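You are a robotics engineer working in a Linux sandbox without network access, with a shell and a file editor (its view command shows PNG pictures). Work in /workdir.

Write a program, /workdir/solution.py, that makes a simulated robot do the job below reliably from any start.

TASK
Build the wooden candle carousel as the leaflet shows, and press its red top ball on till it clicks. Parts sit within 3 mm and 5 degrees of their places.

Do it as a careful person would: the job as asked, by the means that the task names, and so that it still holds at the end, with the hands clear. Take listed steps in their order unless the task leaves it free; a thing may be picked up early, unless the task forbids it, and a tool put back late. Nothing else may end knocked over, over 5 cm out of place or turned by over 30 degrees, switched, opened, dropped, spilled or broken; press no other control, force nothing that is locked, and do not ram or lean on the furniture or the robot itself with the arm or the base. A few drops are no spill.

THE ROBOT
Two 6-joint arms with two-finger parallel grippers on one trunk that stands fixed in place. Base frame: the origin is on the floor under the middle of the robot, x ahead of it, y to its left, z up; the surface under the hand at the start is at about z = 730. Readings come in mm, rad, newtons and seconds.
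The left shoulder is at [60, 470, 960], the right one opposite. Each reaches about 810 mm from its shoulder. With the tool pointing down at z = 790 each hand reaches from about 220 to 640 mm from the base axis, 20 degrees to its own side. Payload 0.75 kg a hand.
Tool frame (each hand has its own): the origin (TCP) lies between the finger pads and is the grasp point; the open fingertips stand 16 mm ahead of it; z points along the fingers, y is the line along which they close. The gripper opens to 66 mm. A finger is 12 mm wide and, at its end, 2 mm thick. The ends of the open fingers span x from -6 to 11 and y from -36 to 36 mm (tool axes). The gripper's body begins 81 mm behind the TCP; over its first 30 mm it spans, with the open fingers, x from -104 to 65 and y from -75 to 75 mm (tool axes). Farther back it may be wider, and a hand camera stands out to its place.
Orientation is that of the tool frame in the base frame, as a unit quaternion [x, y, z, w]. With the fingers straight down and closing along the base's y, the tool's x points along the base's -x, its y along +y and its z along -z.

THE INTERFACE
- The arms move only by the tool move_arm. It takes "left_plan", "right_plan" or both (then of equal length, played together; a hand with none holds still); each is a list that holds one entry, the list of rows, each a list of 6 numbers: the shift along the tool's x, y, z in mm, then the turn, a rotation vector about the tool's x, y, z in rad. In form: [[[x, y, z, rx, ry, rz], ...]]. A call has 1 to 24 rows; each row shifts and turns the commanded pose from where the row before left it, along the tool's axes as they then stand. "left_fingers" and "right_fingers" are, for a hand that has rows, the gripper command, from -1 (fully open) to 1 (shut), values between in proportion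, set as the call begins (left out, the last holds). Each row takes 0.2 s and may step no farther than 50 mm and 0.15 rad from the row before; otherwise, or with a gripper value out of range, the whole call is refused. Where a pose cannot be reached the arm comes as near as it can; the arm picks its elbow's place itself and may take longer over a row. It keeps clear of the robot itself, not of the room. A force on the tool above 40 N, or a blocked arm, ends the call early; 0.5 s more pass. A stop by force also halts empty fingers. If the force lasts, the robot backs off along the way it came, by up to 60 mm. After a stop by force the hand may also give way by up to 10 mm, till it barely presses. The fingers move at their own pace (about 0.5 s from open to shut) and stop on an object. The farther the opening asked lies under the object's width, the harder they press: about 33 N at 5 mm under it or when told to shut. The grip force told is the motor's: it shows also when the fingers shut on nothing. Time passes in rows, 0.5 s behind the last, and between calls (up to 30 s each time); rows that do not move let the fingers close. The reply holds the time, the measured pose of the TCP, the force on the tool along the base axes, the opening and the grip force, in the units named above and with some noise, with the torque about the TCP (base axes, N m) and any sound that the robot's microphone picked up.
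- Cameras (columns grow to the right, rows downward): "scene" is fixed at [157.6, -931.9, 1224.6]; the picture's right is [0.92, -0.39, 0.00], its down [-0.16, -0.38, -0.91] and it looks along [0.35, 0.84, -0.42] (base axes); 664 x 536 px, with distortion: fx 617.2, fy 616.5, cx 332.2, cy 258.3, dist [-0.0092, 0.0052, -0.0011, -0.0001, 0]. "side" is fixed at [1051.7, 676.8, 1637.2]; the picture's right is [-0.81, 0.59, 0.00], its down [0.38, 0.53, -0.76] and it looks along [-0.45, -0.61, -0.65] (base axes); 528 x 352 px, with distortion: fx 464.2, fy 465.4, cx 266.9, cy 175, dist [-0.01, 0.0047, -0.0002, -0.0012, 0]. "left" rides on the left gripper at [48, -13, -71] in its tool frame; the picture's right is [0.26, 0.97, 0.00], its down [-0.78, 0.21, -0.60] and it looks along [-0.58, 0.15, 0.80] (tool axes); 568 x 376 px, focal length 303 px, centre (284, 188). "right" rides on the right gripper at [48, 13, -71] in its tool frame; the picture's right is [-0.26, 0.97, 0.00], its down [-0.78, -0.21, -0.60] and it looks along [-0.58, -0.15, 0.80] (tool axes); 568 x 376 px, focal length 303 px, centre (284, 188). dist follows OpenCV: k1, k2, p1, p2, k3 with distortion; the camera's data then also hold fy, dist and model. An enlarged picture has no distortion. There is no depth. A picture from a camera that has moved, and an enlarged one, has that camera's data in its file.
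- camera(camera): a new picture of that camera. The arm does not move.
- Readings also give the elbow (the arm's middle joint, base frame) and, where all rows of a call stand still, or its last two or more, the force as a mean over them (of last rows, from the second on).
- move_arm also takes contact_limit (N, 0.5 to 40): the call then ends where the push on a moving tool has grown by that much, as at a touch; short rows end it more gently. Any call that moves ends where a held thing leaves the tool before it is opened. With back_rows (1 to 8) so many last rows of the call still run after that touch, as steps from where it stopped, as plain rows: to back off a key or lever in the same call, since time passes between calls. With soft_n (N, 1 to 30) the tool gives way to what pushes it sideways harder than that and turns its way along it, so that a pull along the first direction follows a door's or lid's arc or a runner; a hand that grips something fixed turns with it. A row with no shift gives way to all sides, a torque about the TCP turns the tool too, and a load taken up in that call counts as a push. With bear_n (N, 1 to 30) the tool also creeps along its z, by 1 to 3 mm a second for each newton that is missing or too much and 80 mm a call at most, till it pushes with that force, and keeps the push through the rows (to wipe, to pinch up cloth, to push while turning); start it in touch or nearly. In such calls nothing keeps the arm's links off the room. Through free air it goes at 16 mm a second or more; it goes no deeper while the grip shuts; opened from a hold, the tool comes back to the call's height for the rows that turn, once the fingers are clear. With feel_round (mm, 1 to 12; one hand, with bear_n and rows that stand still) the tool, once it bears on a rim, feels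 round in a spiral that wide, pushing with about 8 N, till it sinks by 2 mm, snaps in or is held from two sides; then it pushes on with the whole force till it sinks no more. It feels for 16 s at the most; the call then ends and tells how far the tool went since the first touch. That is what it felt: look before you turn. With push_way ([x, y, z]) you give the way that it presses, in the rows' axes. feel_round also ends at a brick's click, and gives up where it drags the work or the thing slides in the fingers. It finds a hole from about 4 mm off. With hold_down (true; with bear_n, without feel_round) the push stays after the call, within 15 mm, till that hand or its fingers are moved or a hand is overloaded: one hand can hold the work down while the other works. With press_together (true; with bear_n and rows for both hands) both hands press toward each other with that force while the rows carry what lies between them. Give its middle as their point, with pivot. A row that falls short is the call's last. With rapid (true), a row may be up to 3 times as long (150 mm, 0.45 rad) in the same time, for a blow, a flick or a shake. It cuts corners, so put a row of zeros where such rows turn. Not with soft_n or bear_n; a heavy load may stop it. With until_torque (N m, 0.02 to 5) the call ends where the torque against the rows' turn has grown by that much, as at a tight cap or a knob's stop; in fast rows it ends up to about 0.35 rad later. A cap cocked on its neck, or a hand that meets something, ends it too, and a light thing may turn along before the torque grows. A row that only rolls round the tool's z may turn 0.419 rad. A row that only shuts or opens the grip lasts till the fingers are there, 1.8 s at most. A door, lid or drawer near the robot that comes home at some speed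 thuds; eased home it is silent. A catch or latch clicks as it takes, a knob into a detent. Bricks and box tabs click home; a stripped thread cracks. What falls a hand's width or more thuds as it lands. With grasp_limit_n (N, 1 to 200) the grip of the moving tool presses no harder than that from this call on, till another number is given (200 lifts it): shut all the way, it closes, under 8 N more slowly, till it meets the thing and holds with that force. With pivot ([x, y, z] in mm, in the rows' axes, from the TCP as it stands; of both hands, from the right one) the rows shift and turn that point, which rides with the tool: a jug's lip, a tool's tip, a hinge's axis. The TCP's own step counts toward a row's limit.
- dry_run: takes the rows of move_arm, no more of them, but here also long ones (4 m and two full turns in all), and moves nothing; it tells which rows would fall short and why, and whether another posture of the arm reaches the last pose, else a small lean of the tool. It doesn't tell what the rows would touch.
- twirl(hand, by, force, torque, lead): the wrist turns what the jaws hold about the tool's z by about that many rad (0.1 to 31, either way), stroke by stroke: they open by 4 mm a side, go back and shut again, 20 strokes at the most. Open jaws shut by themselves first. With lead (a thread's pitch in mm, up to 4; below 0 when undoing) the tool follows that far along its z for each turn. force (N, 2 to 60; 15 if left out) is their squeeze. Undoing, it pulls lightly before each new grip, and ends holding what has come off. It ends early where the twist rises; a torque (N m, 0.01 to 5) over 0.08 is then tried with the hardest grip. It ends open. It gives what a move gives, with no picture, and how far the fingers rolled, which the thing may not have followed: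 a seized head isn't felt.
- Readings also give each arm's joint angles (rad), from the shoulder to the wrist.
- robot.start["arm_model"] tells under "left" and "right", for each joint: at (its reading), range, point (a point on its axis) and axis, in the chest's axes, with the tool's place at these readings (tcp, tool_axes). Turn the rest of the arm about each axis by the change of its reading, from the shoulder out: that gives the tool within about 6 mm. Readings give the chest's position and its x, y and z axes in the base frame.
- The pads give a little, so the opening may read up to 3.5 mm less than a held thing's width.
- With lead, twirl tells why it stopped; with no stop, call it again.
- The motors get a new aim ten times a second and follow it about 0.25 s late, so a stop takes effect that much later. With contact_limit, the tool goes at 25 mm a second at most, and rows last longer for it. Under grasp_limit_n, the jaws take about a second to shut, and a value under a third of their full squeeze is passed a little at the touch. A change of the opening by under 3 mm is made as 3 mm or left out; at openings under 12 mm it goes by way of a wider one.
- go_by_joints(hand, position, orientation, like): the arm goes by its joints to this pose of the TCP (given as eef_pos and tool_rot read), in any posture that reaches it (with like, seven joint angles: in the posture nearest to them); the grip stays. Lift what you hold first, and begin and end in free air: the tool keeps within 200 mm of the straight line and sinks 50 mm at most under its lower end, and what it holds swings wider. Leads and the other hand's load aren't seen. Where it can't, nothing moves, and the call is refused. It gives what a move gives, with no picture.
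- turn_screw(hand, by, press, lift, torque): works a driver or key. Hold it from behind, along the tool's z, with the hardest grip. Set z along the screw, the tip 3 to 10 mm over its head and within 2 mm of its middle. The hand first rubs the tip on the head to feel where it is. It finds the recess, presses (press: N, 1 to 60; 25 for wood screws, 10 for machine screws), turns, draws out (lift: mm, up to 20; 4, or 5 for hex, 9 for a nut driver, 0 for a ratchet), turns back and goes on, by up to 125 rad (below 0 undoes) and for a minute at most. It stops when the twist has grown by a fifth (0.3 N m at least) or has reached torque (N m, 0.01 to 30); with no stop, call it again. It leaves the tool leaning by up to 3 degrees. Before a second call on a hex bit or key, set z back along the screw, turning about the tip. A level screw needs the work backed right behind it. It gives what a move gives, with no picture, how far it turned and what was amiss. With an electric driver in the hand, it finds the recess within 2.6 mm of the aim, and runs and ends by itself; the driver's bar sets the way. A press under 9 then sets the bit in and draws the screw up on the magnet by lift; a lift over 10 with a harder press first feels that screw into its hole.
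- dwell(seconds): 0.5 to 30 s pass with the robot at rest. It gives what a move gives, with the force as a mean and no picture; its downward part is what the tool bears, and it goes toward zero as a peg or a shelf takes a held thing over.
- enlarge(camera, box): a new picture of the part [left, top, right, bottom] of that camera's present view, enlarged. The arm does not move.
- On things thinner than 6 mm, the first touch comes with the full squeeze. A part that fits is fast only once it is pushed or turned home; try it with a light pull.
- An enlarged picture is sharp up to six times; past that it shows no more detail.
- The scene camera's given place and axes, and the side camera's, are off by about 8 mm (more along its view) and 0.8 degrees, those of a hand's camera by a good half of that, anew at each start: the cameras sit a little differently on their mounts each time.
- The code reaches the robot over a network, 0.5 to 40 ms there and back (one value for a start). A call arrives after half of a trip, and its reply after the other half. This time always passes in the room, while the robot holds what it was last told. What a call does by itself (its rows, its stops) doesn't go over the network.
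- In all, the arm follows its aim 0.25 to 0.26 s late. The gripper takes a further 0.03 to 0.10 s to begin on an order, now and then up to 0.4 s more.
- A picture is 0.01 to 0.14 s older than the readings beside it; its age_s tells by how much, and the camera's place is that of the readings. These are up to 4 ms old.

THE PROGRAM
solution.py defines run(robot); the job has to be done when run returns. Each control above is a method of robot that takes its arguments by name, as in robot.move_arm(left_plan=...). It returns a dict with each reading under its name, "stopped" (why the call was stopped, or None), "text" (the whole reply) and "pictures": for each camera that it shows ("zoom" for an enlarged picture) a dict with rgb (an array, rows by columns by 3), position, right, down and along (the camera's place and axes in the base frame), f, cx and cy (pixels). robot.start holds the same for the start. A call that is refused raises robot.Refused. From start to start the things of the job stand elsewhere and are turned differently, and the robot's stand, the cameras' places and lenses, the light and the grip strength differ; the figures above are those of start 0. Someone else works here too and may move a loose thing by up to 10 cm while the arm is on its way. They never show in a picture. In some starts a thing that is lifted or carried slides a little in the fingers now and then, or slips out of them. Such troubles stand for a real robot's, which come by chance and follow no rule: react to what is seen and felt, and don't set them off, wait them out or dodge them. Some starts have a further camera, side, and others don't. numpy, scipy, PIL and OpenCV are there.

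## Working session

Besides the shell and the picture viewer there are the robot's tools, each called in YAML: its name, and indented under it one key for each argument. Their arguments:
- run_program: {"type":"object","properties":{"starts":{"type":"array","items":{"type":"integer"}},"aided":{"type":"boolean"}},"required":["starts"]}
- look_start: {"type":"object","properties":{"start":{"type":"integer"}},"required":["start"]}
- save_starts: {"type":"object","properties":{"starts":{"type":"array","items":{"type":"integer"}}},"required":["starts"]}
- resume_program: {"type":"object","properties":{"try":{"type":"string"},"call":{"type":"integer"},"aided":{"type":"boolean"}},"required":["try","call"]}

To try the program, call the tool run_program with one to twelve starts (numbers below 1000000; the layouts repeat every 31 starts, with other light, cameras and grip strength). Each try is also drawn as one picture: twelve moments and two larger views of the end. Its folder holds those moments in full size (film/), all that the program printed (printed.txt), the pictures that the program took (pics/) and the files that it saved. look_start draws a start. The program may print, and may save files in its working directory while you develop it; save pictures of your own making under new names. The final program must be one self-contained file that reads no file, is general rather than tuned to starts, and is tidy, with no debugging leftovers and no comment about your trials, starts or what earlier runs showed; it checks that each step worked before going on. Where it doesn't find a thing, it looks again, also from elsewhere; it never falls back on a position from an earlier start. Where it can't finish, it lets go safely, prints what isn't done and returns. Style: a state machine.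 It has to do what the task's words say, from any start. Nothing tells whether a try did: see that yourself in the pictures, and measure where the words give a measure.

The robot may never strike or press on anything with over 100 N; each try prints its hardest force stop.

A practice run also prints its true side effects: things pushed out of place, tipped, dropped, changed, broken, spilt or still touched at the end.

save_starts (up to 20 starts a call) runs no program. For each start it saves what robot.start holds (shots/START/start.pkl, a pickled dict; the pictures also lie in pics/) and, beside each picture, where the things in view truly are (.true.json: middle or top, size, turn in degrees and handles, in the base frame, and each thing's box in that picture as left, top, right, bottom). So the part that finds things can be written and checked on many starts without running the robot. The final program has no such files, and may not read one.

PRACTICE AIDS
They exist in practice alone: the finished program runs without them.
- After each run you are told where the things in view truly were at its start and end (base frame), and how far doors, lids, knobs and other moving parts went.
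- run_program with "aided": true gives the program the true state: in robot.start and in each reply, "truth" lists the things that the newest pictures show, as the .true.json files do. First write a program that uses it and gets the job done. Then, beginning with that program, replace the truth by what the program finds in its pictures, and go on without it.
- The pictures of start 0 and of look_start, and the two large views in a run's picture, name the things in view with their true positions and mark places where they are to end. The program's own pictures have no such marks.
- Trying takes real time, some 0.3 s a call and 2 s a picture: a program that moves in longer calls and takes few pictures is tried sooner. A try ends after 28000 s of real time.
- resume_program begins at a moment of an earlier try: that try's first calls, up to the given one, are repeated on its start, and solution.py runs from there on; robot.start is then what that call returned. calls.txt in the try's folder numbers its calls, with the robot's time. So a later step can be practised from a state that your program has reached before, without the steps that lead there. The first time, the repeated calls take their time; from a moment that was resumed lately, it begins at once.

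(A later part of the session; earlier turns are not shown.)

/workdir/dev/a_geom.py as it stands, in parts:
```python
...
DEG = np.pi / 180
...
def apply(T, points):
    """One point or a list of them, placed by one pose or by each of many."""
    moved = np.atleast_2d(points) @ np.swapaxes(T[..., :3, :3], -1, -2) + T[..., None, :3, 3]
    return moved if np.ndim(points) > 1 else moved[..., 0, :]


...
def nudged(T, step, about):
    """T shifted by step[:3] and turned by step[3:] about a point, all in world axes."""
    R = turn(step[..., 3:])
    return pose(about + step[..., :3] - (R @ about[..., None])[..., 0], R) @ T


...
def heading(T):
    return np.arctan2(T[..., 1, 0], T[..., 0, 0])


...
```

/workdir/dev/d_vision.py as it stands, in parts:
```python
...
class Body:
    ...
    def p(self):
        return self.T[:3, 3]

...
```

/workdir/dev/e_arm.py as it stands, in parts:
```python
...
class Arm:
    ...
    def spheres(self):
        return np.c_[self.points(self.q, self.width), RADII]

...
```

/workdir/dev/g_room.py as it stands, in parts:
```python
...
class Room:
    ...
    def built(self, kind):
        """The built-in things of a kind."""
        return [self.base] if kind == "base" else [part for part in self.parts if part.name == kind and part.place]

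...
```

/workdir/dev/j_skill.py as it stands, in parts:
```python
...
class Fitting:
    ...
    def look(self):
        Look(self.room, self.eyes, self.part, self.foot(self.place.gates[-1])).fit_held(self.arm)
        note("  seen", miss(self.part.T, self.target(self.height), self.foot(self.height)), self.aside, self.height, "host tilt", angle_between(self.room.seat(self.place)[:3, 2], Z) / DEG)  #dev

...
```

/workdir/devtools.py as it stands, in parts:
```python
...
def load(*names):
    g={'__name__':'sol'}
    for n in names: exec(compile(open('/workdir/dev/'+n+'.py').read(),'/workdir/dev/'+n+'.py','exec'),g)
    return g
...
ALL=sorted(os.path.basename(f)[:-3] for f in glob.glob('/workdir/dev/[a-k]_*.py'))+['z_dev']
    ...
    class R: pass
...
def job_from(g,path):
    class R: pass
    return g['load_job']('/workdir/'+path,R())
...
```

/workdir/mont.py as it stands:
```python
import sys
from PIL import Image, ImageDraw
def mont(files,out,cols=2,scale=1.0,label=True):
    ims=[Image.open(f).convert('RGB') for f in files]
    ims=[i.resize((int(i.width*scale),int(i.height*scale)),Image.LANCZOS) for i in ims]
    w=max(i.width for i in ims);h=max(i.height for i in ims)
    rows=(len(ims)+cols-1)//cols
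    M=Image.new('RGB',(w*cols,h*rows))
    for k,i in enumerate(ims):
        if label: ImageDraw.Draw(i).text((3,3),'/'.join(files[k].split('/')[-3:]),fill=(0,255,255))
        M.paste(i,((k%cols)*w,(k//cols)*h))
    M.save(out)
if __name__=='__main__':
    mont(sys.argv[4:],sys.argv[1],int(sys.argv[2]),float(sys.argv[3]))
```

View /workdir/tmp/m.jpg

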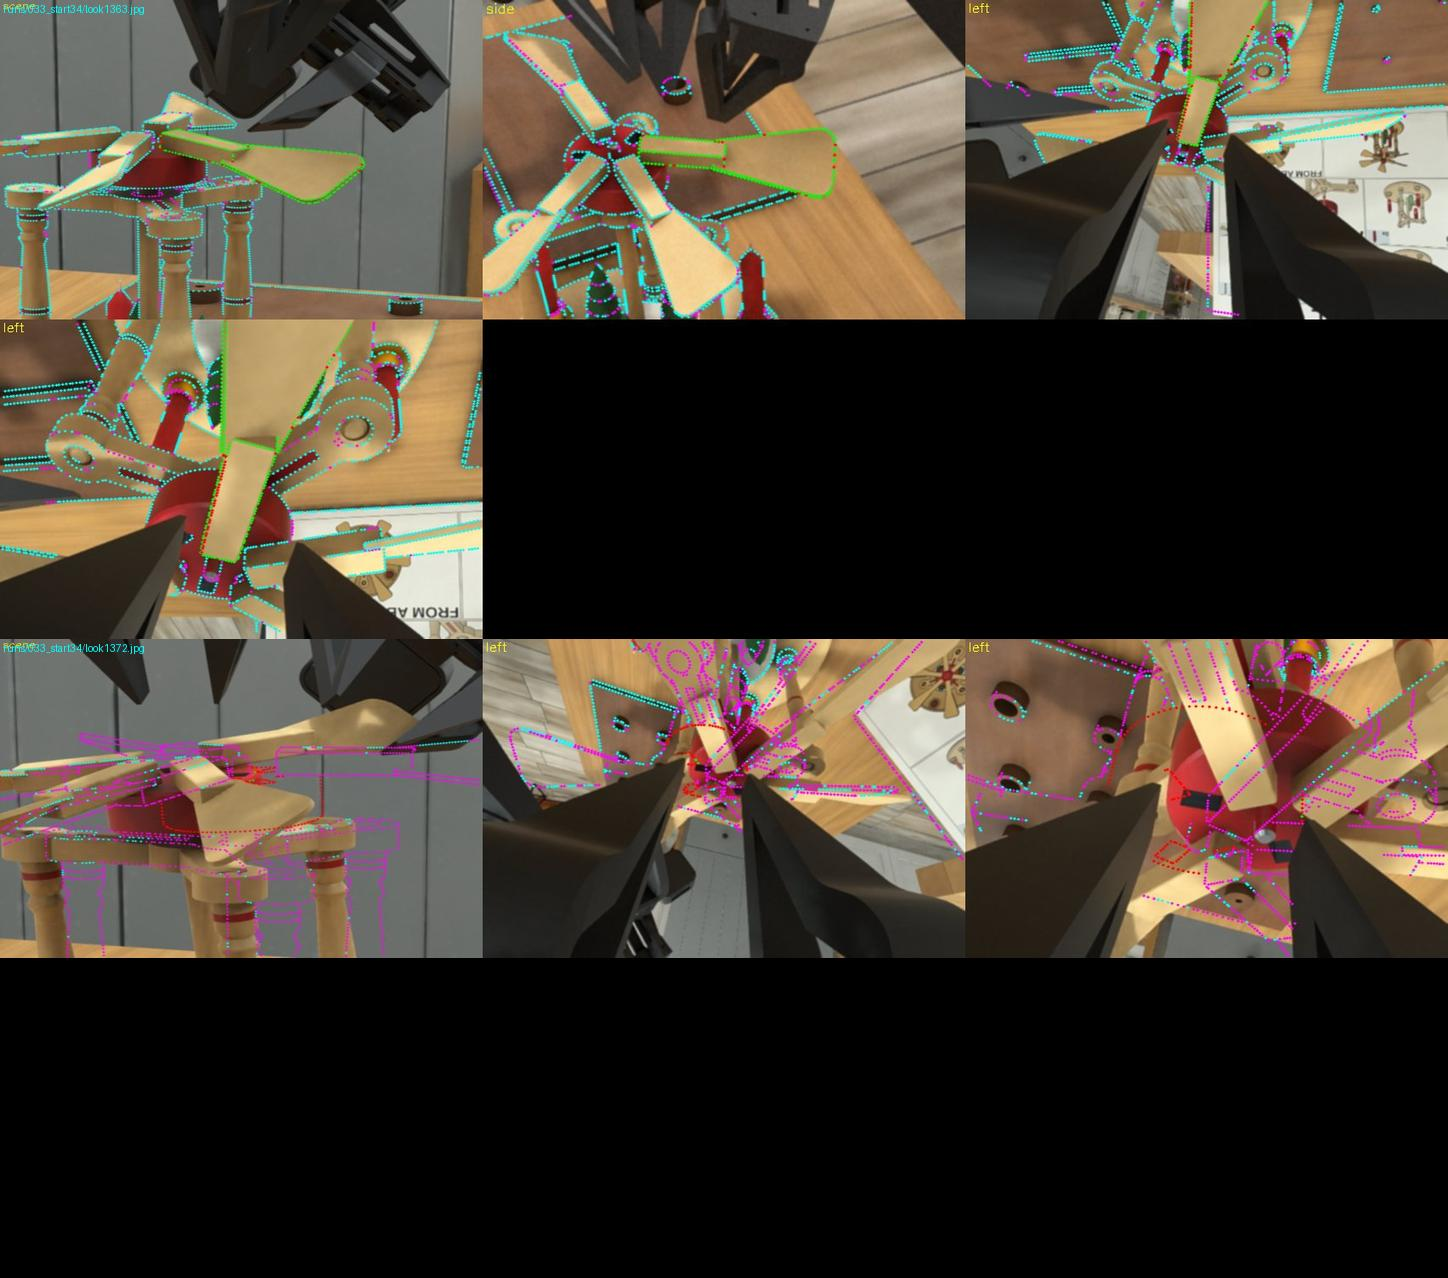

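```bash
cd /workdir && cat > tmp/v7.py <<'EOF'
from devtools import *
g=load(*ALL);globals().update({k:v for k,v in g.items() if k[0]!='_' and k not in('load','sheet','draw')})
job=job_from(g,sorted(glob.glob('runs/033_start34/lk135[89].pkl'))[-1]);room=job.room;L,R=room.arms
hub=room.built('hub')[0];sp=R.spheres()
for a in range(0,-61,-10):
    pts=np.vstack([apply(nudged(v.T,np.r_[0,0,0,0,0,a*DEG],hub.p),v.shape.skin) for v in room.built('vane')])
    print(a,(cdist(pts,sp[:,:3])-sp[:,3]).min().round(1),end='; ')
print()
last=None
for f in sorted(glob.glob('runs/033_start31/lk*.pkl')):
    room=job_from(g,f).room;t=room.furniture['rack tray']
    now=np.r_[room.base.p[:2],heading(room.base.T)/DEG,t.p[:2],heading(t.T)/DEG]
    if last is None or abs(now-last).max()>1.5: print(f[-8:-4],now.round(1));last=now
EOF
./py tmp/v7.py; V="review\|step" W=160 ./lg 033_start31 1256 75
```

```text
0 27.5; -10 21.3; -20 10.7; -30 1.4; -40 -5.3; -50 -1.8; -60 2.6; 
0063 [ 543.3 -145.2   -0.1  523.6  107.4   -0.1]
1022 [ 544.5 -145.1    0.3  525.1  107.2   -0.5]
1324 [ 542.5 -169.1    9.8  391.1  -20.9   23.6]
1337 [ 542.4 -168.5   11.5  391.1  -20.9   23.6]
1353 [ 542.3 -168.5   11.5  392.8  -20.4   22.6]
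1546 [ 542.4 -169.2   10.2  390.6  -19.    23.6]
1620 [ 542.4 -169.    10.1  388.4  -19.8   23.6]
1680 [ 542.2 -169.1   10.2  389.3  -21.4   23.7]
1802 [ 542.1 -169.1   10.   386.1  -20.9   24.3]
1862 [ 542.1 -169.3   10.   389.2  -18.2   24.4]
1256 look vane 0.90 sc0.98/700 si0.78/562 le0.96/104 le0.76/309 ri0.88/347 ri0.97/692 low 0.71/352 vane sd [0.28 0.31 0.09]
1256 built [-0.4 0.0 0.9 1.1 3.7 0.7] True
1256 ===== choose
1256 plan vane 29.55 left -33 0.0
1256 ===== fetch
1262 look vane 0.89 sc0.96/419 si0.91/246 le0.87/503 le0.87/871 low 0.68/315 base sd [0.15 0.2 0.14]
1264 at grasp [-0.3 -0.3 -0.5 0.2 -0.0 -0.1]
1265 width 12.0 of 12.2
1269     locate left 0 0.42 1333.38 0.72
1269     locate left 1 0.42 1333.46 0.72
1269     locate left 4 0.77 1360.26 10.48
1270 raised? 0.46 0.6 [-1.6  0.9  1. ]
1270 look vane 0.52 sc0.36/354 si0.64/263 le0.53/433 le0.58/403 low 0.47/241 ball sd [0.2 0.4 0.31]
1271 ===== carry
1271 carry inf 25.0 None
1271 ===== put_aside
1276     locate left 0 0.21 1925.49 0.78
1276     locate left 1 0.21 1899.96 0.81
1276     locate left 4 0.34 1936.76 9.07
1277 look vane 0.49 sc0.36/756 si0.12/632 le0.87/500 le0.69/699 low 0.00/473 ball sd [0.46 0.67 0.31]
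1280 SETBACK the vane had to be laid down
1280 ===== recover
1281 ===== search
1285 follow base 0.68 [2.2 -23.9 0.0 -0.0 0.0 9.5]
1287 follow stand tray 0.63 [-0.0 0.0 -0.0 0.0 -0.0 0.0]
1289 follow rack tray 0.43 [-70.5 -172.5 -0.0 -0.0 0.0 23.9]
1323 missing []
1323 ===== choose
1323 plan vane 10.12 right -39 60.0
1323 ===== turn
1328 look vane 0.89 sc0.89/614 si0.87/449 ri0.90/424 ri0.90/751 low 0.81/193 tree sd [0.25 0.29 0.12]
1330 at grasp [0.2 1.2 0.1 0.1 0.0 -0.2]
1335     locate right 0 0.5 3939.42 1.66
1335     locate right 1 0.48 3992.92 3.44
1335     locate right 4 0.69 3951.97 10.28
1336 look hub 0.63 ri0.62/116 ri0.63/298 low 0.63/286 vane sd [0.44 0.45 0.32]
1336 EV turned 60.0 [np.float64(0.036019362751173706) np.float64(-4.43063981030295)]
1336 ===== choose
1336 plan vane 8.05 right -39 0.0
1336 ===== fetch
1340     locate right 0 0.49 1578.06 1.57
1340     locate right 1 0.47 1572.14 1.55
1340     locate right 4 0.49 1583.39 4.1
1341 look vane 0.85 sc0.97/847 si0.76/554 ri0.62/345 ri0.88/636 low 0.39/6175 rack tray sd [0.28 0.32 0.19]
1344 at grasp [0.8 -0.0 -0.3 -0.4 -0.4 -0.3]
1345 width 13.9 of 12.2
1349     locate right 0 0.37 864.61 0.61
1349     locate right 1 0.37 870.85 1.33
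1349     locate right 4 0.4 871.76 2.39
1350 raised? 0.39 0.48 [3.4 0.4 0.2]
1350 look vane 0.91 sc0.95/695 si0.78/375 ri0.92/455 ri0.91/460 low 0.35/5164 rack tray sd [0.31 0.37 0.22]
1351 ===== carry
1351 carry inf 25.0 None
1351 ===== put_aside
1356     locate right 0 0.63 1445.97 1.03
1356     locate right 1 0.62 1473.67 1.05
1356     locate right 4 0.62 1490.01 4.34
1357 look vane 0.91 sc0.95/680 si0.83/397 ri0.91/457 ri0.91/457 low 0.36/2777 rack tray sd [0.23 0.28 0.14]
1360 SETBACK the vane had to be laid down
1360 ===== recover
1361 ===== search
1365 follow base 0.77 [0.0 0.0 -0.0 0.0 0.0 -0.0]
1367 follow stand tray 0.87 [-0.0 0.0 0.0 0.0 0.0 0.0]
1369 follow rack tray 0.56 [0.0 -0.0 0.0 0.0 0.0 0.0]
1402 missing []
1402 ===== choose
1402 plan vane 1.31 right 15 0.0
1402 ===== fetch
1406     locate right 0 0.63 2381.51 0.76
1406     locate right 1 0.64 2384.69 1.05
1406     locate right 4 0.68 2383.15 7.78
1407 look vane 0.95 sc0.96/858 si0.87/622 ri0.95/581 ri0.98/885 low 0.38/3249 rack tray sd [0.19 0.22 0.15]
1412 at grasp [0.3 0.7 1.1 -0.2 -0.1 -0.1]
1413 width 11.1 of 12.2
1418 look vane 0.89 sc0.95/754 si0.79/506 ri0.93/485 ri0.88/542 low 0.35/2909 rack tray sd [0.23 0.25 0.18]
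```

```bash
cd /workdir && ./py mont.py tmp/m.jpg 1 0.85 runs/033_start31/look1262.jpg runs/033_start31/look1270.jpg
```

```text
(no output)
```

View /workdir/tmp/m.jpg

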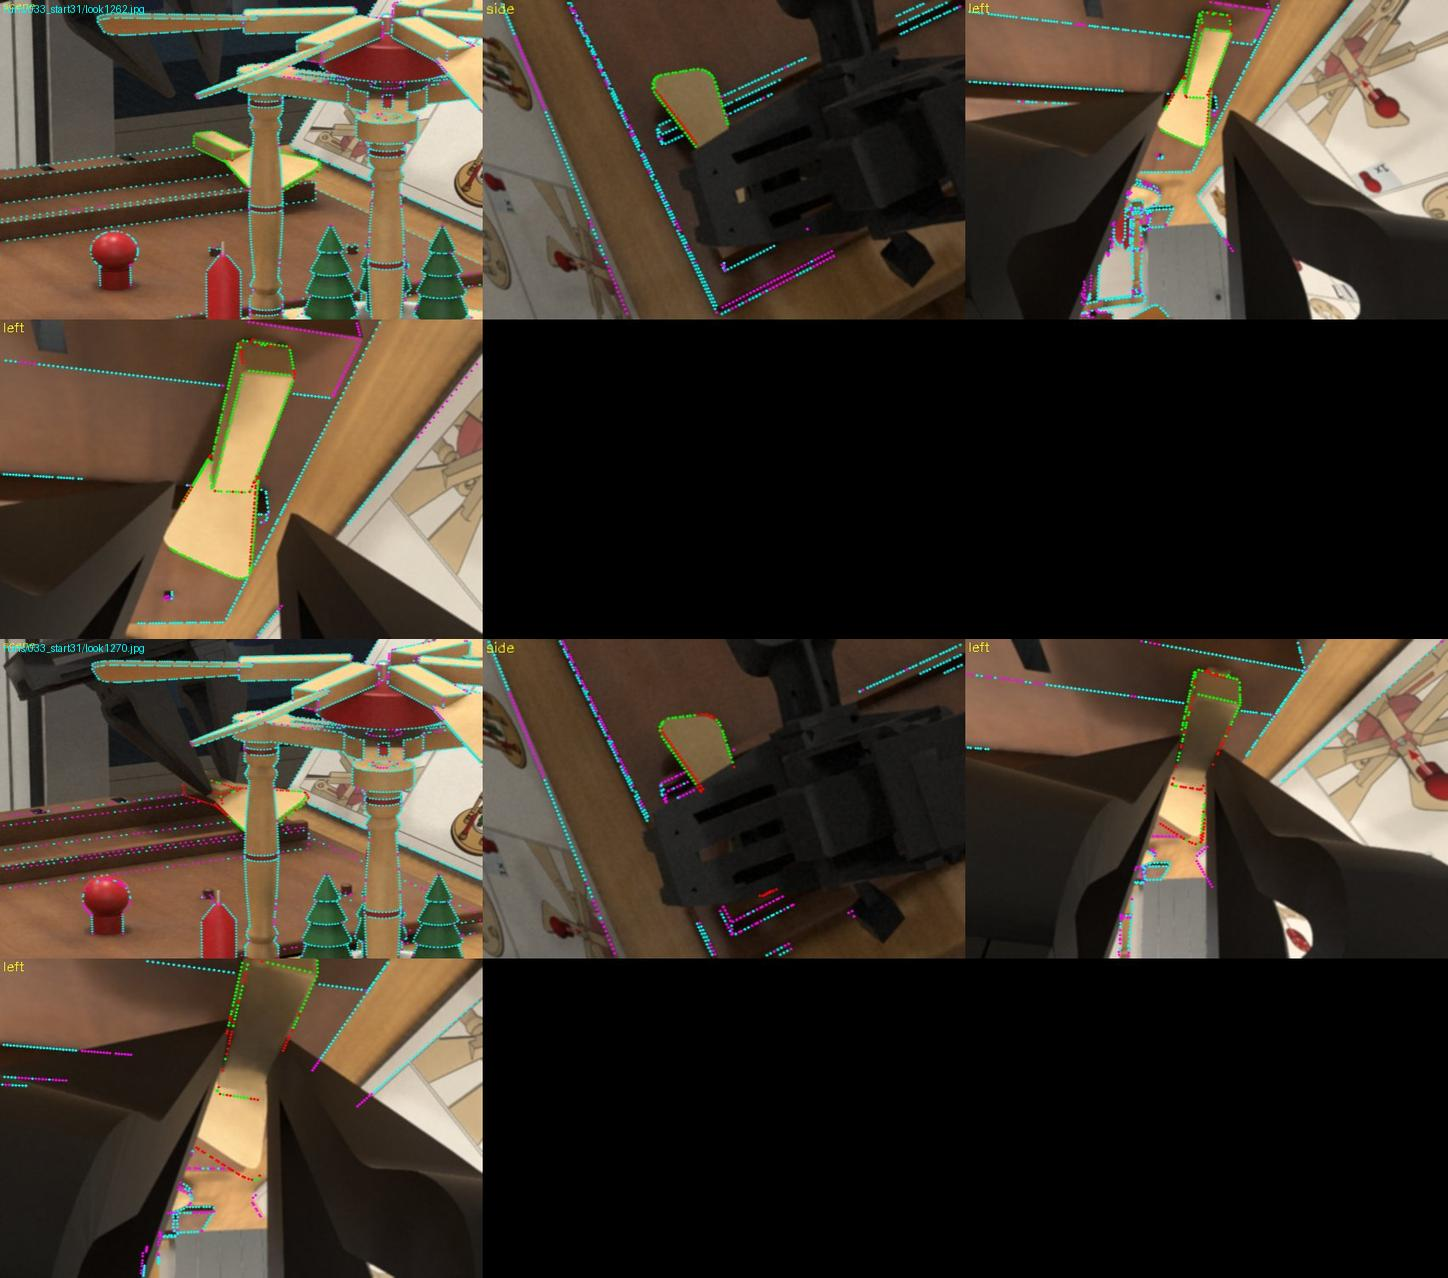

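```bash
cd /workdir && V="review\|look" W=90 ./lg 033_start34 74 45 | awk '{printf "%s | ", $0} NR%3==0{print ""}' | sed 's/host tilt/ht/g; s/  */ /g'; echo; V="review\|look" W=90 ./lg 033_start34 284 130 | awk '{printf "%s | ", $0} NR%4==0{print ""}' | sed 's/host tilt/ht/g; s/  */ /g'
```

```text
74 width 8.3 of 10.0 | 80 ===== carry | 80 carry 0.09 0.09 None | 
80 ===== fit | 88 seen [0.4 1.8 0.0 -0.3 -0.5 0.1] 1.85 25.38 ht 0.0 | 89 step 17.38 0.46 15.21 | 
95 seen [-1.8 -1.8 -0.0 -0.9 -0.2 -0.3] 2.55 14.71 ht 0.0 | 96 step 14.2 1.82 10.9 | 97 step 12.2 0.27 11.67 | 
103 seen [-0.0 -0.0 -0.0 0.5 0.4 0.7] 0.03 11.89 ht 0.0 | 104 step 6.7 1.72 9.13 | 110 seen [0.9 -0.3 0.0 0.7 0.5 -0.5] 0.9 8.34 ht 0.0 | 
111 step 12.2 1.62 14.67 | 112 step 14.2 1.03 14.2 | 113 step 14.2 1.37 16.01 | 
114 step 14.2 2.01 16.08 | 120 seen [1.2 -1.5 -0.0 -0.7 -0.2 -0.1] 1.96 16.79 ht 0.0 | 121 step 13.2 1.22 12.97 | 
122 step 12.97 0.81 12.97 | 123 step 12.97 1.62 12.68 | 124 step 12.68 1.11 14.16 | 
125 step 14.16 0.45 15.46 | 126 step 6.7 0.52 7.48 | 127 step 4.98 0.61 8.02 | 
128 step 5.52 0.21 7.66 | 134 seen [-0.1 -0.2 -0.0 -0.2 -0.2 -0.1] 0.18 7.77 ht 0.0 | 135 step 5.27 0.36 8.71 | 
136 step 6.21 0.87 9.51 | 137 step 6.7 0.6 10.17 | 143 seen [1.1 0.0 0.0 -0.7 -0.8 -0.1] 1.1 10.06 ht 0.0 | 
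144 step 12.2 1.44 10.95 | 145 step 12.2 1.63 11.06 | 146 step 12.2 2.61 11.53 | 
147 step 12.2 2.14 11.05 | 153 seen [-1.3 -1.6 -0.0 -0.3 0.3 0.0] 2.07 11.27 ht 0.0 | 154 step 12.2 0.42 13.01 | 
160 seen [0.2 -0.1 -0.0 0.5 0.3 0.7] 0.28 13.09 ht 0.0 | 161 step 6.7 0.54 7.95 | 162 step 5.45 0.53 7.01 | 
168 seen [-0.2 -0.3 -0.0 0.3 -0.1 0.4] 0.31 6.68 ht 0.0 | 169 step 2.68 1.66 0.85 | 175 seen [-0.0 -0.2 -0.0 0.9 -0.4 -0.7] 0.21 0.79 ht 0.0 | 
183 built [-0.3 -0.2 0.2 -0.1 0.0 -0.7] True | 183 ===== choose | 183 plan tree 1.15 left 30 0.0 | 

284 built [-0.0 -0.2 0.1 -0.1 0.0 2.8] True | 284 ===== choose | 284 plan tree 10.7 left -105 0.0 | 284 ===== fetch | 
291 at grasp [-0.1 0.1 0.0 0.0 0.3 -0.2] | 292 width 20.0 of 20.2 | 298 ===== carry | 298 carry inf 9.33 -45 | 
298 ===== hand_over | 310 at grasp [1.1 -0.1 1.9 -0.3 -0.5 -0.4] | 311 width 17.4 of 16.4 | 319 ===== carry | 
319 carry 0.83 0.83 None | 319 ===== fit | 324 locate right 0 0.39 2820.19 2.49 | 324 locate right 1 0.87 2787.48 4.03 | 
327 seen [2.6 2.3 -0.0 0.4 0.0 0.0] 3.42 19.05 ht 0.11 | 328 step 11.05 0.94 8.65 | 329 step 9.2 0.59 8.19 | 334 seen [-2.4 -2.0 0.0 -0.1 0.2 0.5] 3.13 7.58 ht 0.13 | 
335 step 9.2 0.92 9.78 | 336 step 9.78 0.95 9.66 | 337 step 9.66 1.1 9.86 | 338 step 9.86 1.04 9.95 | 
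343 seen [0.7 0.0 -0.0 0.5 0.2 -0.5] 0.73 10.11 ht 0.1 | 344 step 10.11 0.65 10.49 | 345 step 3.7 1.64 6.33 | 350 seen [1.0 0.4 -0.0 1.2 -0.6 -1.3] 1.05 5.77 ht 0.13 | 
351 step 9.2 3.47 13.1 | 352 step 11.2 1.67 12.39 | 353 step 11.2 0.65 13.61 | 354 step 3.7 2.68 5.94 | 
358 locate left 0 0.63 3425.76 0.83 | 358 locate left 1 0.63 3425.79 0.86 | 358 locate left 4 0.69 3311.86 5.66 | 359 seen [1.9 0.9 -0.0 -0.3 -0.5 -2.3] 2.06 6.8 ht 1.95 | 
360 step 9.2 2.33 9.06 | 361 step 9.2 0.97 11.17 | 362 step 11.17 1.36 11.86 | 363 step 11.2 1.23 12.04 | 
367 locate left 0 0.68 3390.83 1.26 | 367 locate left 1 0.68 3393.44 1.29 | 367 locate left 4 0.68 3442.09 2.2 | 368 seen [0.5 -1.2 0.0 -0.8 0.4 -2.0] 1.33 11.57 ht 0.12 | 
369 step 11.2 1.25 12.86 | 370 step 11.2 1.16 13.32 | 371 step 11.2 0.87 13.12 | 372 step 11.2 1.26 13.67 | 
373 step 3.7 2.54 6.28 | 377 locate left 0 0.58 3551.83 0.76 | 377 locate left 1 0.58 3540.61 0.83 | 377 locate left 4 0.61 3445.27 4.93 | 
378 seen [1.6 2.4 0.1 -0.6 -0.6 -0.5] 2.88 7.02 ht 3.84 | 379 step 9.2 2.42 8.33 | 380 step 9.2 0.89 8.61 | 381 step 9.2 1.0 9.28 | 
382 step 9.28 1.13 9.5 | 386 locate left 0 0.61 3311.72 0.83 | 386 locate left 1 0.61 3324.39 0.89 | 386 locate left 4 0.62 3340.93 1.38 | 
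387 seen [1.0 -0.8 -0.0 -0.0 0.5 -1.2] 1.3 8.34 ht 0.16 | 388 step 9.2 0.66 9.02 | 389 step 3.7 0.81 5.71 | 390 step 3.21 0.51 4.97 | 
391 step 2.47 3.21 7.66 | 396 seen [2.6 1.3 0.0 0.2 -1.1 -1.2] 2.9 7.54 ht 0.11 | 397 step 9.2 0.41 8.67 | 402 seen [-0.2 -0.9 0.0 -0.8 -0.4 -1.2] 0.96 9.1 ht 0.13 | 
403 step 9.2 0.73 10.71 | 404 step 10.71 0.72 11.11 | 405 step 11.11 0.2 11.85 | 406 step 3.7 2.54 5.06 | 
410 locate left 0 0.63 3507.93 1.29 | 410 locate left 1 0.65 3560.09 2.03 | 410 locate left 4 0.67 3471.7 3.89 | 411 seen [0.4 0.7 0.0 -0.7 -0.7 -4.0] 0.83 5.36 ht 3.0 | 
412 step 9.2 1.75 9.75 | 413 step 9.75 2.13 9.77 | 414 step 9.77 0.67 10.55 | 415 step 3.7 1.9 7.4 | 
417 locate right 0 0.7 2888.0 0.3 | 417 locate right 1 0.72 2901.75 0.35 | 417 locate right 4 0.68 2918.24 1.69 | 419 locate left 0 0.64 3444.14 0.77 | 
419 locate left 1 0.64 3448.21 0.79 | 419 locate left 4 0.64 3459.67 1.93 | 420 seen [1.4 -0.1 -0.0 0.7 -0.1 -1.9] 1.36 6.39 ht 0.08 | 421 step 9.2 0.22 8.01 | 
422 step 3.7 1.22 5.09 | 423 step 2.59 1.23 4.91 | 424 step 2.41 1.36 5.36 | 429 seen [0.2 0.8 -0.0 -0.8 -1.5 -2.9] 0.83 5.67 ht 0.08 | 
430 step 9.2 1.41 9.46 | 431 step 9.46 1.14 9.62 | 432 step 9.62 0.19 9.13 | 433 step 3.7 1.66 4.85 | 
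437 locate left 0 0.72 3553.01 2.06 | 437 locate left 1 0.71 3551.46 2.1 | 437 locate left 4 0.74 3457.38 5.64 | 438 seen [0.8 0.6 -0.0 -0.6 -0.6 -1.0] 0.96 5.39 ht 2.25 | 
439 step 9.2 0.51 8.36 | 440 step 3.7 0.85 5.73 | 441 step 3.23 1.74 5.37 | 446 seen [0.4 0.7 0.0 -0.2 0.1 -2.2] 0.82 5.34 ht 2.25 | 
447 step 9.2 1.69 9.15 | 448 step 9.2 1.2 8.88 | 449 step 9.2 1.1 9.2 | 450 step 9.2 1.44 9.66 | 
452 locate right 0 0.72 2910.92 1.03 | 452 locate right 1 0.73 2897.33 1.34 | 454 locate left 0 0.69 3479.28 0.46 | 454 locate left 1 0.7 3493.87 0.48 | 
454 locate left 4 0.69 3565.81 6.2 | 455 seen [1.1 -0.2 -0.0 -0.6 0.2 -2.4] 1.17 9.11 ht 0.12 | 456 step 9.2 0.19 12.61 | 457 step 3.7 0.74 4.7 | 
458 step 2.2 0.57 3.63 | 458 SETBACK the tree does not go in | 458 ===== recover | 462 follow base 0.84 [0.0 0.0 0.0 0.0 0.0 -0.0] | 
466 ===== carry | 466 carry 0.58 0.58 None | 466 ===== fit | 476 seen [0.4 1.7 0.0 0.1 0.2 -0.2] 1.79 25.46 ht 0.09 | 
477 step 17.46 1.41 21.36 | 478 step 13.36 1.13 12.56 | 479 step 11.2 1.65 11.85 | 480 step 11.2 0.76 13.95 | 
481 step 11.2 0.27 13.11 | 486 seen [0.5 -0.3 -0.0 0.3 -0.9 -1.1] 0.57 13.16 ht 0.1 | 
```

```bash
cd /workdir && ls && wc dev/*.py && cat build.sh
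```

```text
build.sh
cfg.json
dev
devtools.py
geomfit.py
lg
mock0.py
mont.py
pics
plot.py
py
runs
shots
sm
solution.py
start0
tmp
   167    827   5811 dev/a_geom.py
   155   1274   8928 dev/b_shape.py
   124    821   5832 dev/c_parts.py
   307   1942  15568 dev/d_vision.py
   309   2192  17338 dev/e_arm.py
    72    508   4270 dev/f_space.py
   273   1763  14624 dev/g_room.py
   183   1139   9272 dev/h_search.py
   284   2213  17253 dev/i_plan.py
   360   2088  17563 dev/j_skill.py
   222   1021   9446 dev/k_job.py
    52    110   3778 dev/shapes_param.py
    16     24    699 dev/t1.py
    10     26    446 dev/t2.py
    32     52   2141 dev/t3.py
    16     29    790 dev/t4.py
    14     28    680 dev/t5.py
    17     53    985 dev/t6.py
    38     99   2313 dev/t7.py
    39     92   2540 dev/t8.py
    26     80   1809 dev/t9.py
    51    148   2741 dev/xexp_lib.py
   149    708   6519 dev/z_dev.py
  2916  17237 151346 total
#!/bin/sh
# ./build.sh '{"until":3}'  -> dev build with that cfg;  ./build.sh final -> clean build
cd /workdir/dev
if [ "$1" = final ]; then cat [a-k]_*.py | grep -v '#dev$' > ../solution.py
else cat [a-k]_*.py z_dev.py > ../solution.py; echo "${1:-{\}}" > ../cfg.json; fi
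```

```bash
cd /workdir && cat dev/k_job.py
```

```text
# ---------------------------------------------------------------- the job

# Rounds of places to look at, beside the base and for the left hand; the right hand takes their mirror images.
OUTLOOKS = [[(-20, 180, 0), (90, 300, 0), (-110, 300, 0), (60, 60, 0)],
            [(-170, 120, 0), (-60, 430, 0), (150, 150, 0), (-40, 30, 0)],
            [(-170, 380, 0), (120, 430, 0), (200, 20, 0), (0, 250, 0)]]
ASKEW = {"post": 2.2 * DEG, "ball": 2.2 * DEG, None: 4 * DEG}      # before these steps, and at the end, the rotors are set straight
PATIENCE = 7                  # setbacks in a row, and turns of a rotor, before it stops trying
HANDOVERS = 3                 # of one part, before it is laid down instead


class Job:
    """The state machine: each state does its step, checks it, and names the next state."""

    def __init__(self, robot):
        self.room, self.state = Room(robot), "survey"
        self.plan = None                               # what the next state is to carry out
        self.setback = None                            # the latest thing that went wrong
        self.setbacks = self.turns = self.best = 0     # counted since the work last got further than ever
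        self.handovers = 0                             # since the latest part was taken up
        self.spurned = []                              # poses of the tool from which a grasp has failed
        self.inspected = False

    def run(self):
        while self.state:
            checkpoint(self)  #dev
            try:
                self.state = getattr(self, self.state)()
            except Exception as setback:
                note("SETBACK", setback); trace(setback)  #dev
                self.setback, self.setbacks = setback, self.setbacks + 1
                self.state = "give_up" if self.setbacks > PATIENCE else "recover" if self.room.furniture else "survey"

    def open_places(self):
        return [place for place in PLACES if all(part.place is not place for part in self.room.parts)]

    def take_stock(self):
        """Tells anew, from their poses, which parts sit in their places."""
        room = self.room
        for part in room.parts:
            part.place = None
        for place in PLACES:
            for part in room.parts:
                if part.name == place.kind and room.built(place.host) and room.sits(part, place):
                    part.place = place
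                    break

    def look_from_above(self, outlooks):
        room, views = self.room, []
        for arm, side in zip(room.arms, (1, -1)):
            for x, y, z in outlooks:
                views += room.overlook(arm, apply(room.base.T, [x, side * y, z]))
            room.travel(arm, REST, OPEN)
        return views

    # ---- states

    def survey(self):
        """Finds where the cameras, the base and the trays are."""
        room = self.room
        for arm in room.arms:
            room.find_mount(arm)
            arm.follow(np.linspace(arm.q, REST, 10))
        room.find_base(room.fixed[0])
        for camera in room.fixed[1:]:
            room.place_camera(camera)
        room.place_furniture(room.fixed_survey())
        return "search"

    def search(self):
        """Looks the table over, and from further places as long as a part is missing."""
        room, latest = self.room, []
        for arm in room.arms:
            room.travel(arm, REST, OPEN)
        room.follow_base()
        for tray in TRAYS:
            room.follow(room.furniture[tray], room.lying_on(room.furniture[tray]), FOUND)
        fixed = room.fixed_survey()
        Search(room, fixed).check_holders()
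        for outlooks in OUTLOOKS:
            earlier, latest = latest, self.look_from_above(outlooks)
            search = Search(room, fixed + earlier + latest)
            search.review()
            missing = search.run()
            note("missing", missing)  #dev
            if not missing:
                break
        self.take_stock()
        return "choose"

    def choose(self):
        """Picks the next step of the leaflet, and the way to do it."""
        room, places = self.room, self.open_places()
        kind = places[0].kind if places else None
        if len(PLACES) - len(places) > self.best:
            self.best, self.setbacks, self.turns, self.spurned = len(PLACES) - len(places), 0, 0, []
        if kind is None and not room.clicked:
            return "press"
        for rotor in room.built("hub") + room.built("turntable"):
            if abs(room.askew(rotor)) > ASKEW.get(kind, np.inf) and self.plan_turn(rotor, -room.askew(rotor)):
                return "turn"
        if kind is None:
            return "finish" if self.inspected else "inspect"
        self.inspected = False
        loose = [part for part in room.parts if part.name == kind and not part.place]
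        if not loose:
            raise Setback(f"a {kind} is not to be found")
        cost, self.plan, angle = Planner(room, kind, self.turns < PATIENCE).best_pick(loose, self.spurned)
        note("plan", kind, cost, self.plan and self.plan.arm.hand, self.plan and tilt_of(self.plan), angle / DEG)  #dev
        if self.plan is None:
            raise Setback(f"no way to take the {kind}")
        return "turn" if angle and self.plan_turn(room.built(places[0].host)[0], angle) else "fetch"

    def plan_turn(self, rotor, angle):
        angle, hold = best_stroke(self.room, rotor, angle) if self.turns < PATIENCE else (0, None)
        if hold is not None:
            self.plan, self.turns = (rotor, angle, hold), self.turns + 1
        return hold is not None

    def turn(self):
        turn_rotor(self.room, *self.plan)
        self.inspected = False
        return "choose"

    def fetch(self):
        self.spurned, self.handovers = self.spurned + [self.plan.tool], 0
        grasp(self.room, self.plan)
        lift(self.room, self.plan)
        return "carry"

    def carry(self):
        """Decides where the held part goes next, now that it is seen how it lies in the hand."""
        room = self.room
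        arm = next(arm for arm in room.arms if arm.held)
        planner = Planner(room, arm.held.name)
        cost, place, turned = planner.best_seat(arm)
        _, hold, posture, onward = planner.best_handover([(0, arm.hold)], min(cost, DETOUR_COST))
        note("carry", cost, _, hold and tilt_of(onward))  #dev
        if hold is not None and self.handovers < HANDOVERS:
            self.plan, self.handovers = (hold, posture, onward), self.handovers + 1
            return "hand_over"
        if cost > DETOUR_COST:
            return "put_aside"
        self.plan = Fitting(room, arm, place, turned)
        return "fit"

    def hand_over(self):
        hand_over(self.room, *self.plan)
        return "carry"

    def fit(self):
        self.plan.run()
        self.plan.leave()
        return "choose"

    def press(self):
        press_ball(self.room, self.room.built("ball")[0])
        self.inspected = False
        return "choose"

    def put_aside(self):
        """Lays down what is held, to take it anew."""
        for arm in self.room.arms:
            if arm.hold:
                kind = arm.held.name
                lay_down(self.room, arm.hold)
                raise Setback(f"the {kind} had to be laid down")

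    def recover(self):
        """Gets the hands free after a setback, and finds out what they still hold."""
        room = self.room
        reply = room.robot.dwell(seconds=0.5)
        for arm in room.arms:
            arm.read(reply)
            if arm.hold and arm.width < arm.hold.width - 6:
                room.parts.remove(arm.held)
                arm.hold = None
        if isinstance(self.setback, Stopped):
            self.setback.arm.retreat()
        for arm in sorted(room.arms, key=lambda arm: arm.hold is not None):
            room.come_clear(arm)
        for arm in room.arms:
            if arm.hold:
                room.follow_base()
                if self.setbacks % 3 == 0:
                    return "put_aside"
                Look(room, [arm], arm.held, arm.held.middle).fit_held(arm)
                return "carry"
        return "search"

    def inspect(self):
        """Looks the finished carousel over."""
        room = self.room
        views = self.look_from_above([(0, 30, 150), (0, 30, 60)])
        Search(room, views + [room.shoot(camera, apply(room.base.T, 100 * Z), 130) for camera in room.fixed]).review()
        self.take_stock()
        self.inspected = True
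        if self.open_places():
            raise Setback(f"a {self.open_places()[0].kind} does not sit in its place")
        return "choose"

    def finish(self):
        for arm in self.room.arms:
            self.room.travel(arm, REST, OPEN)
        print("The carousel is built, and its top ball has clicked on.")

    def give_up(self):
        """Lets go of what is held, clears the hands and tells what is left to do."""
        room = self.room
        for arm in room.arms:
            for step in (lambda: arm.hold and lay_down(room, arm.hold), lambda: room.come_clear(arm), lambda: room.travel(arm, REST)):
                try:
                    room.furniture and step()
                except Exception as setback:
                    print("Could not clear the", arm.hand, "hand:", setback)
        print(f"Stopped, as {self.setback}. Not built in:", ", ".join(place.kind for place in self.open_places()))


def run(robot):
    Job(robot).run()
```

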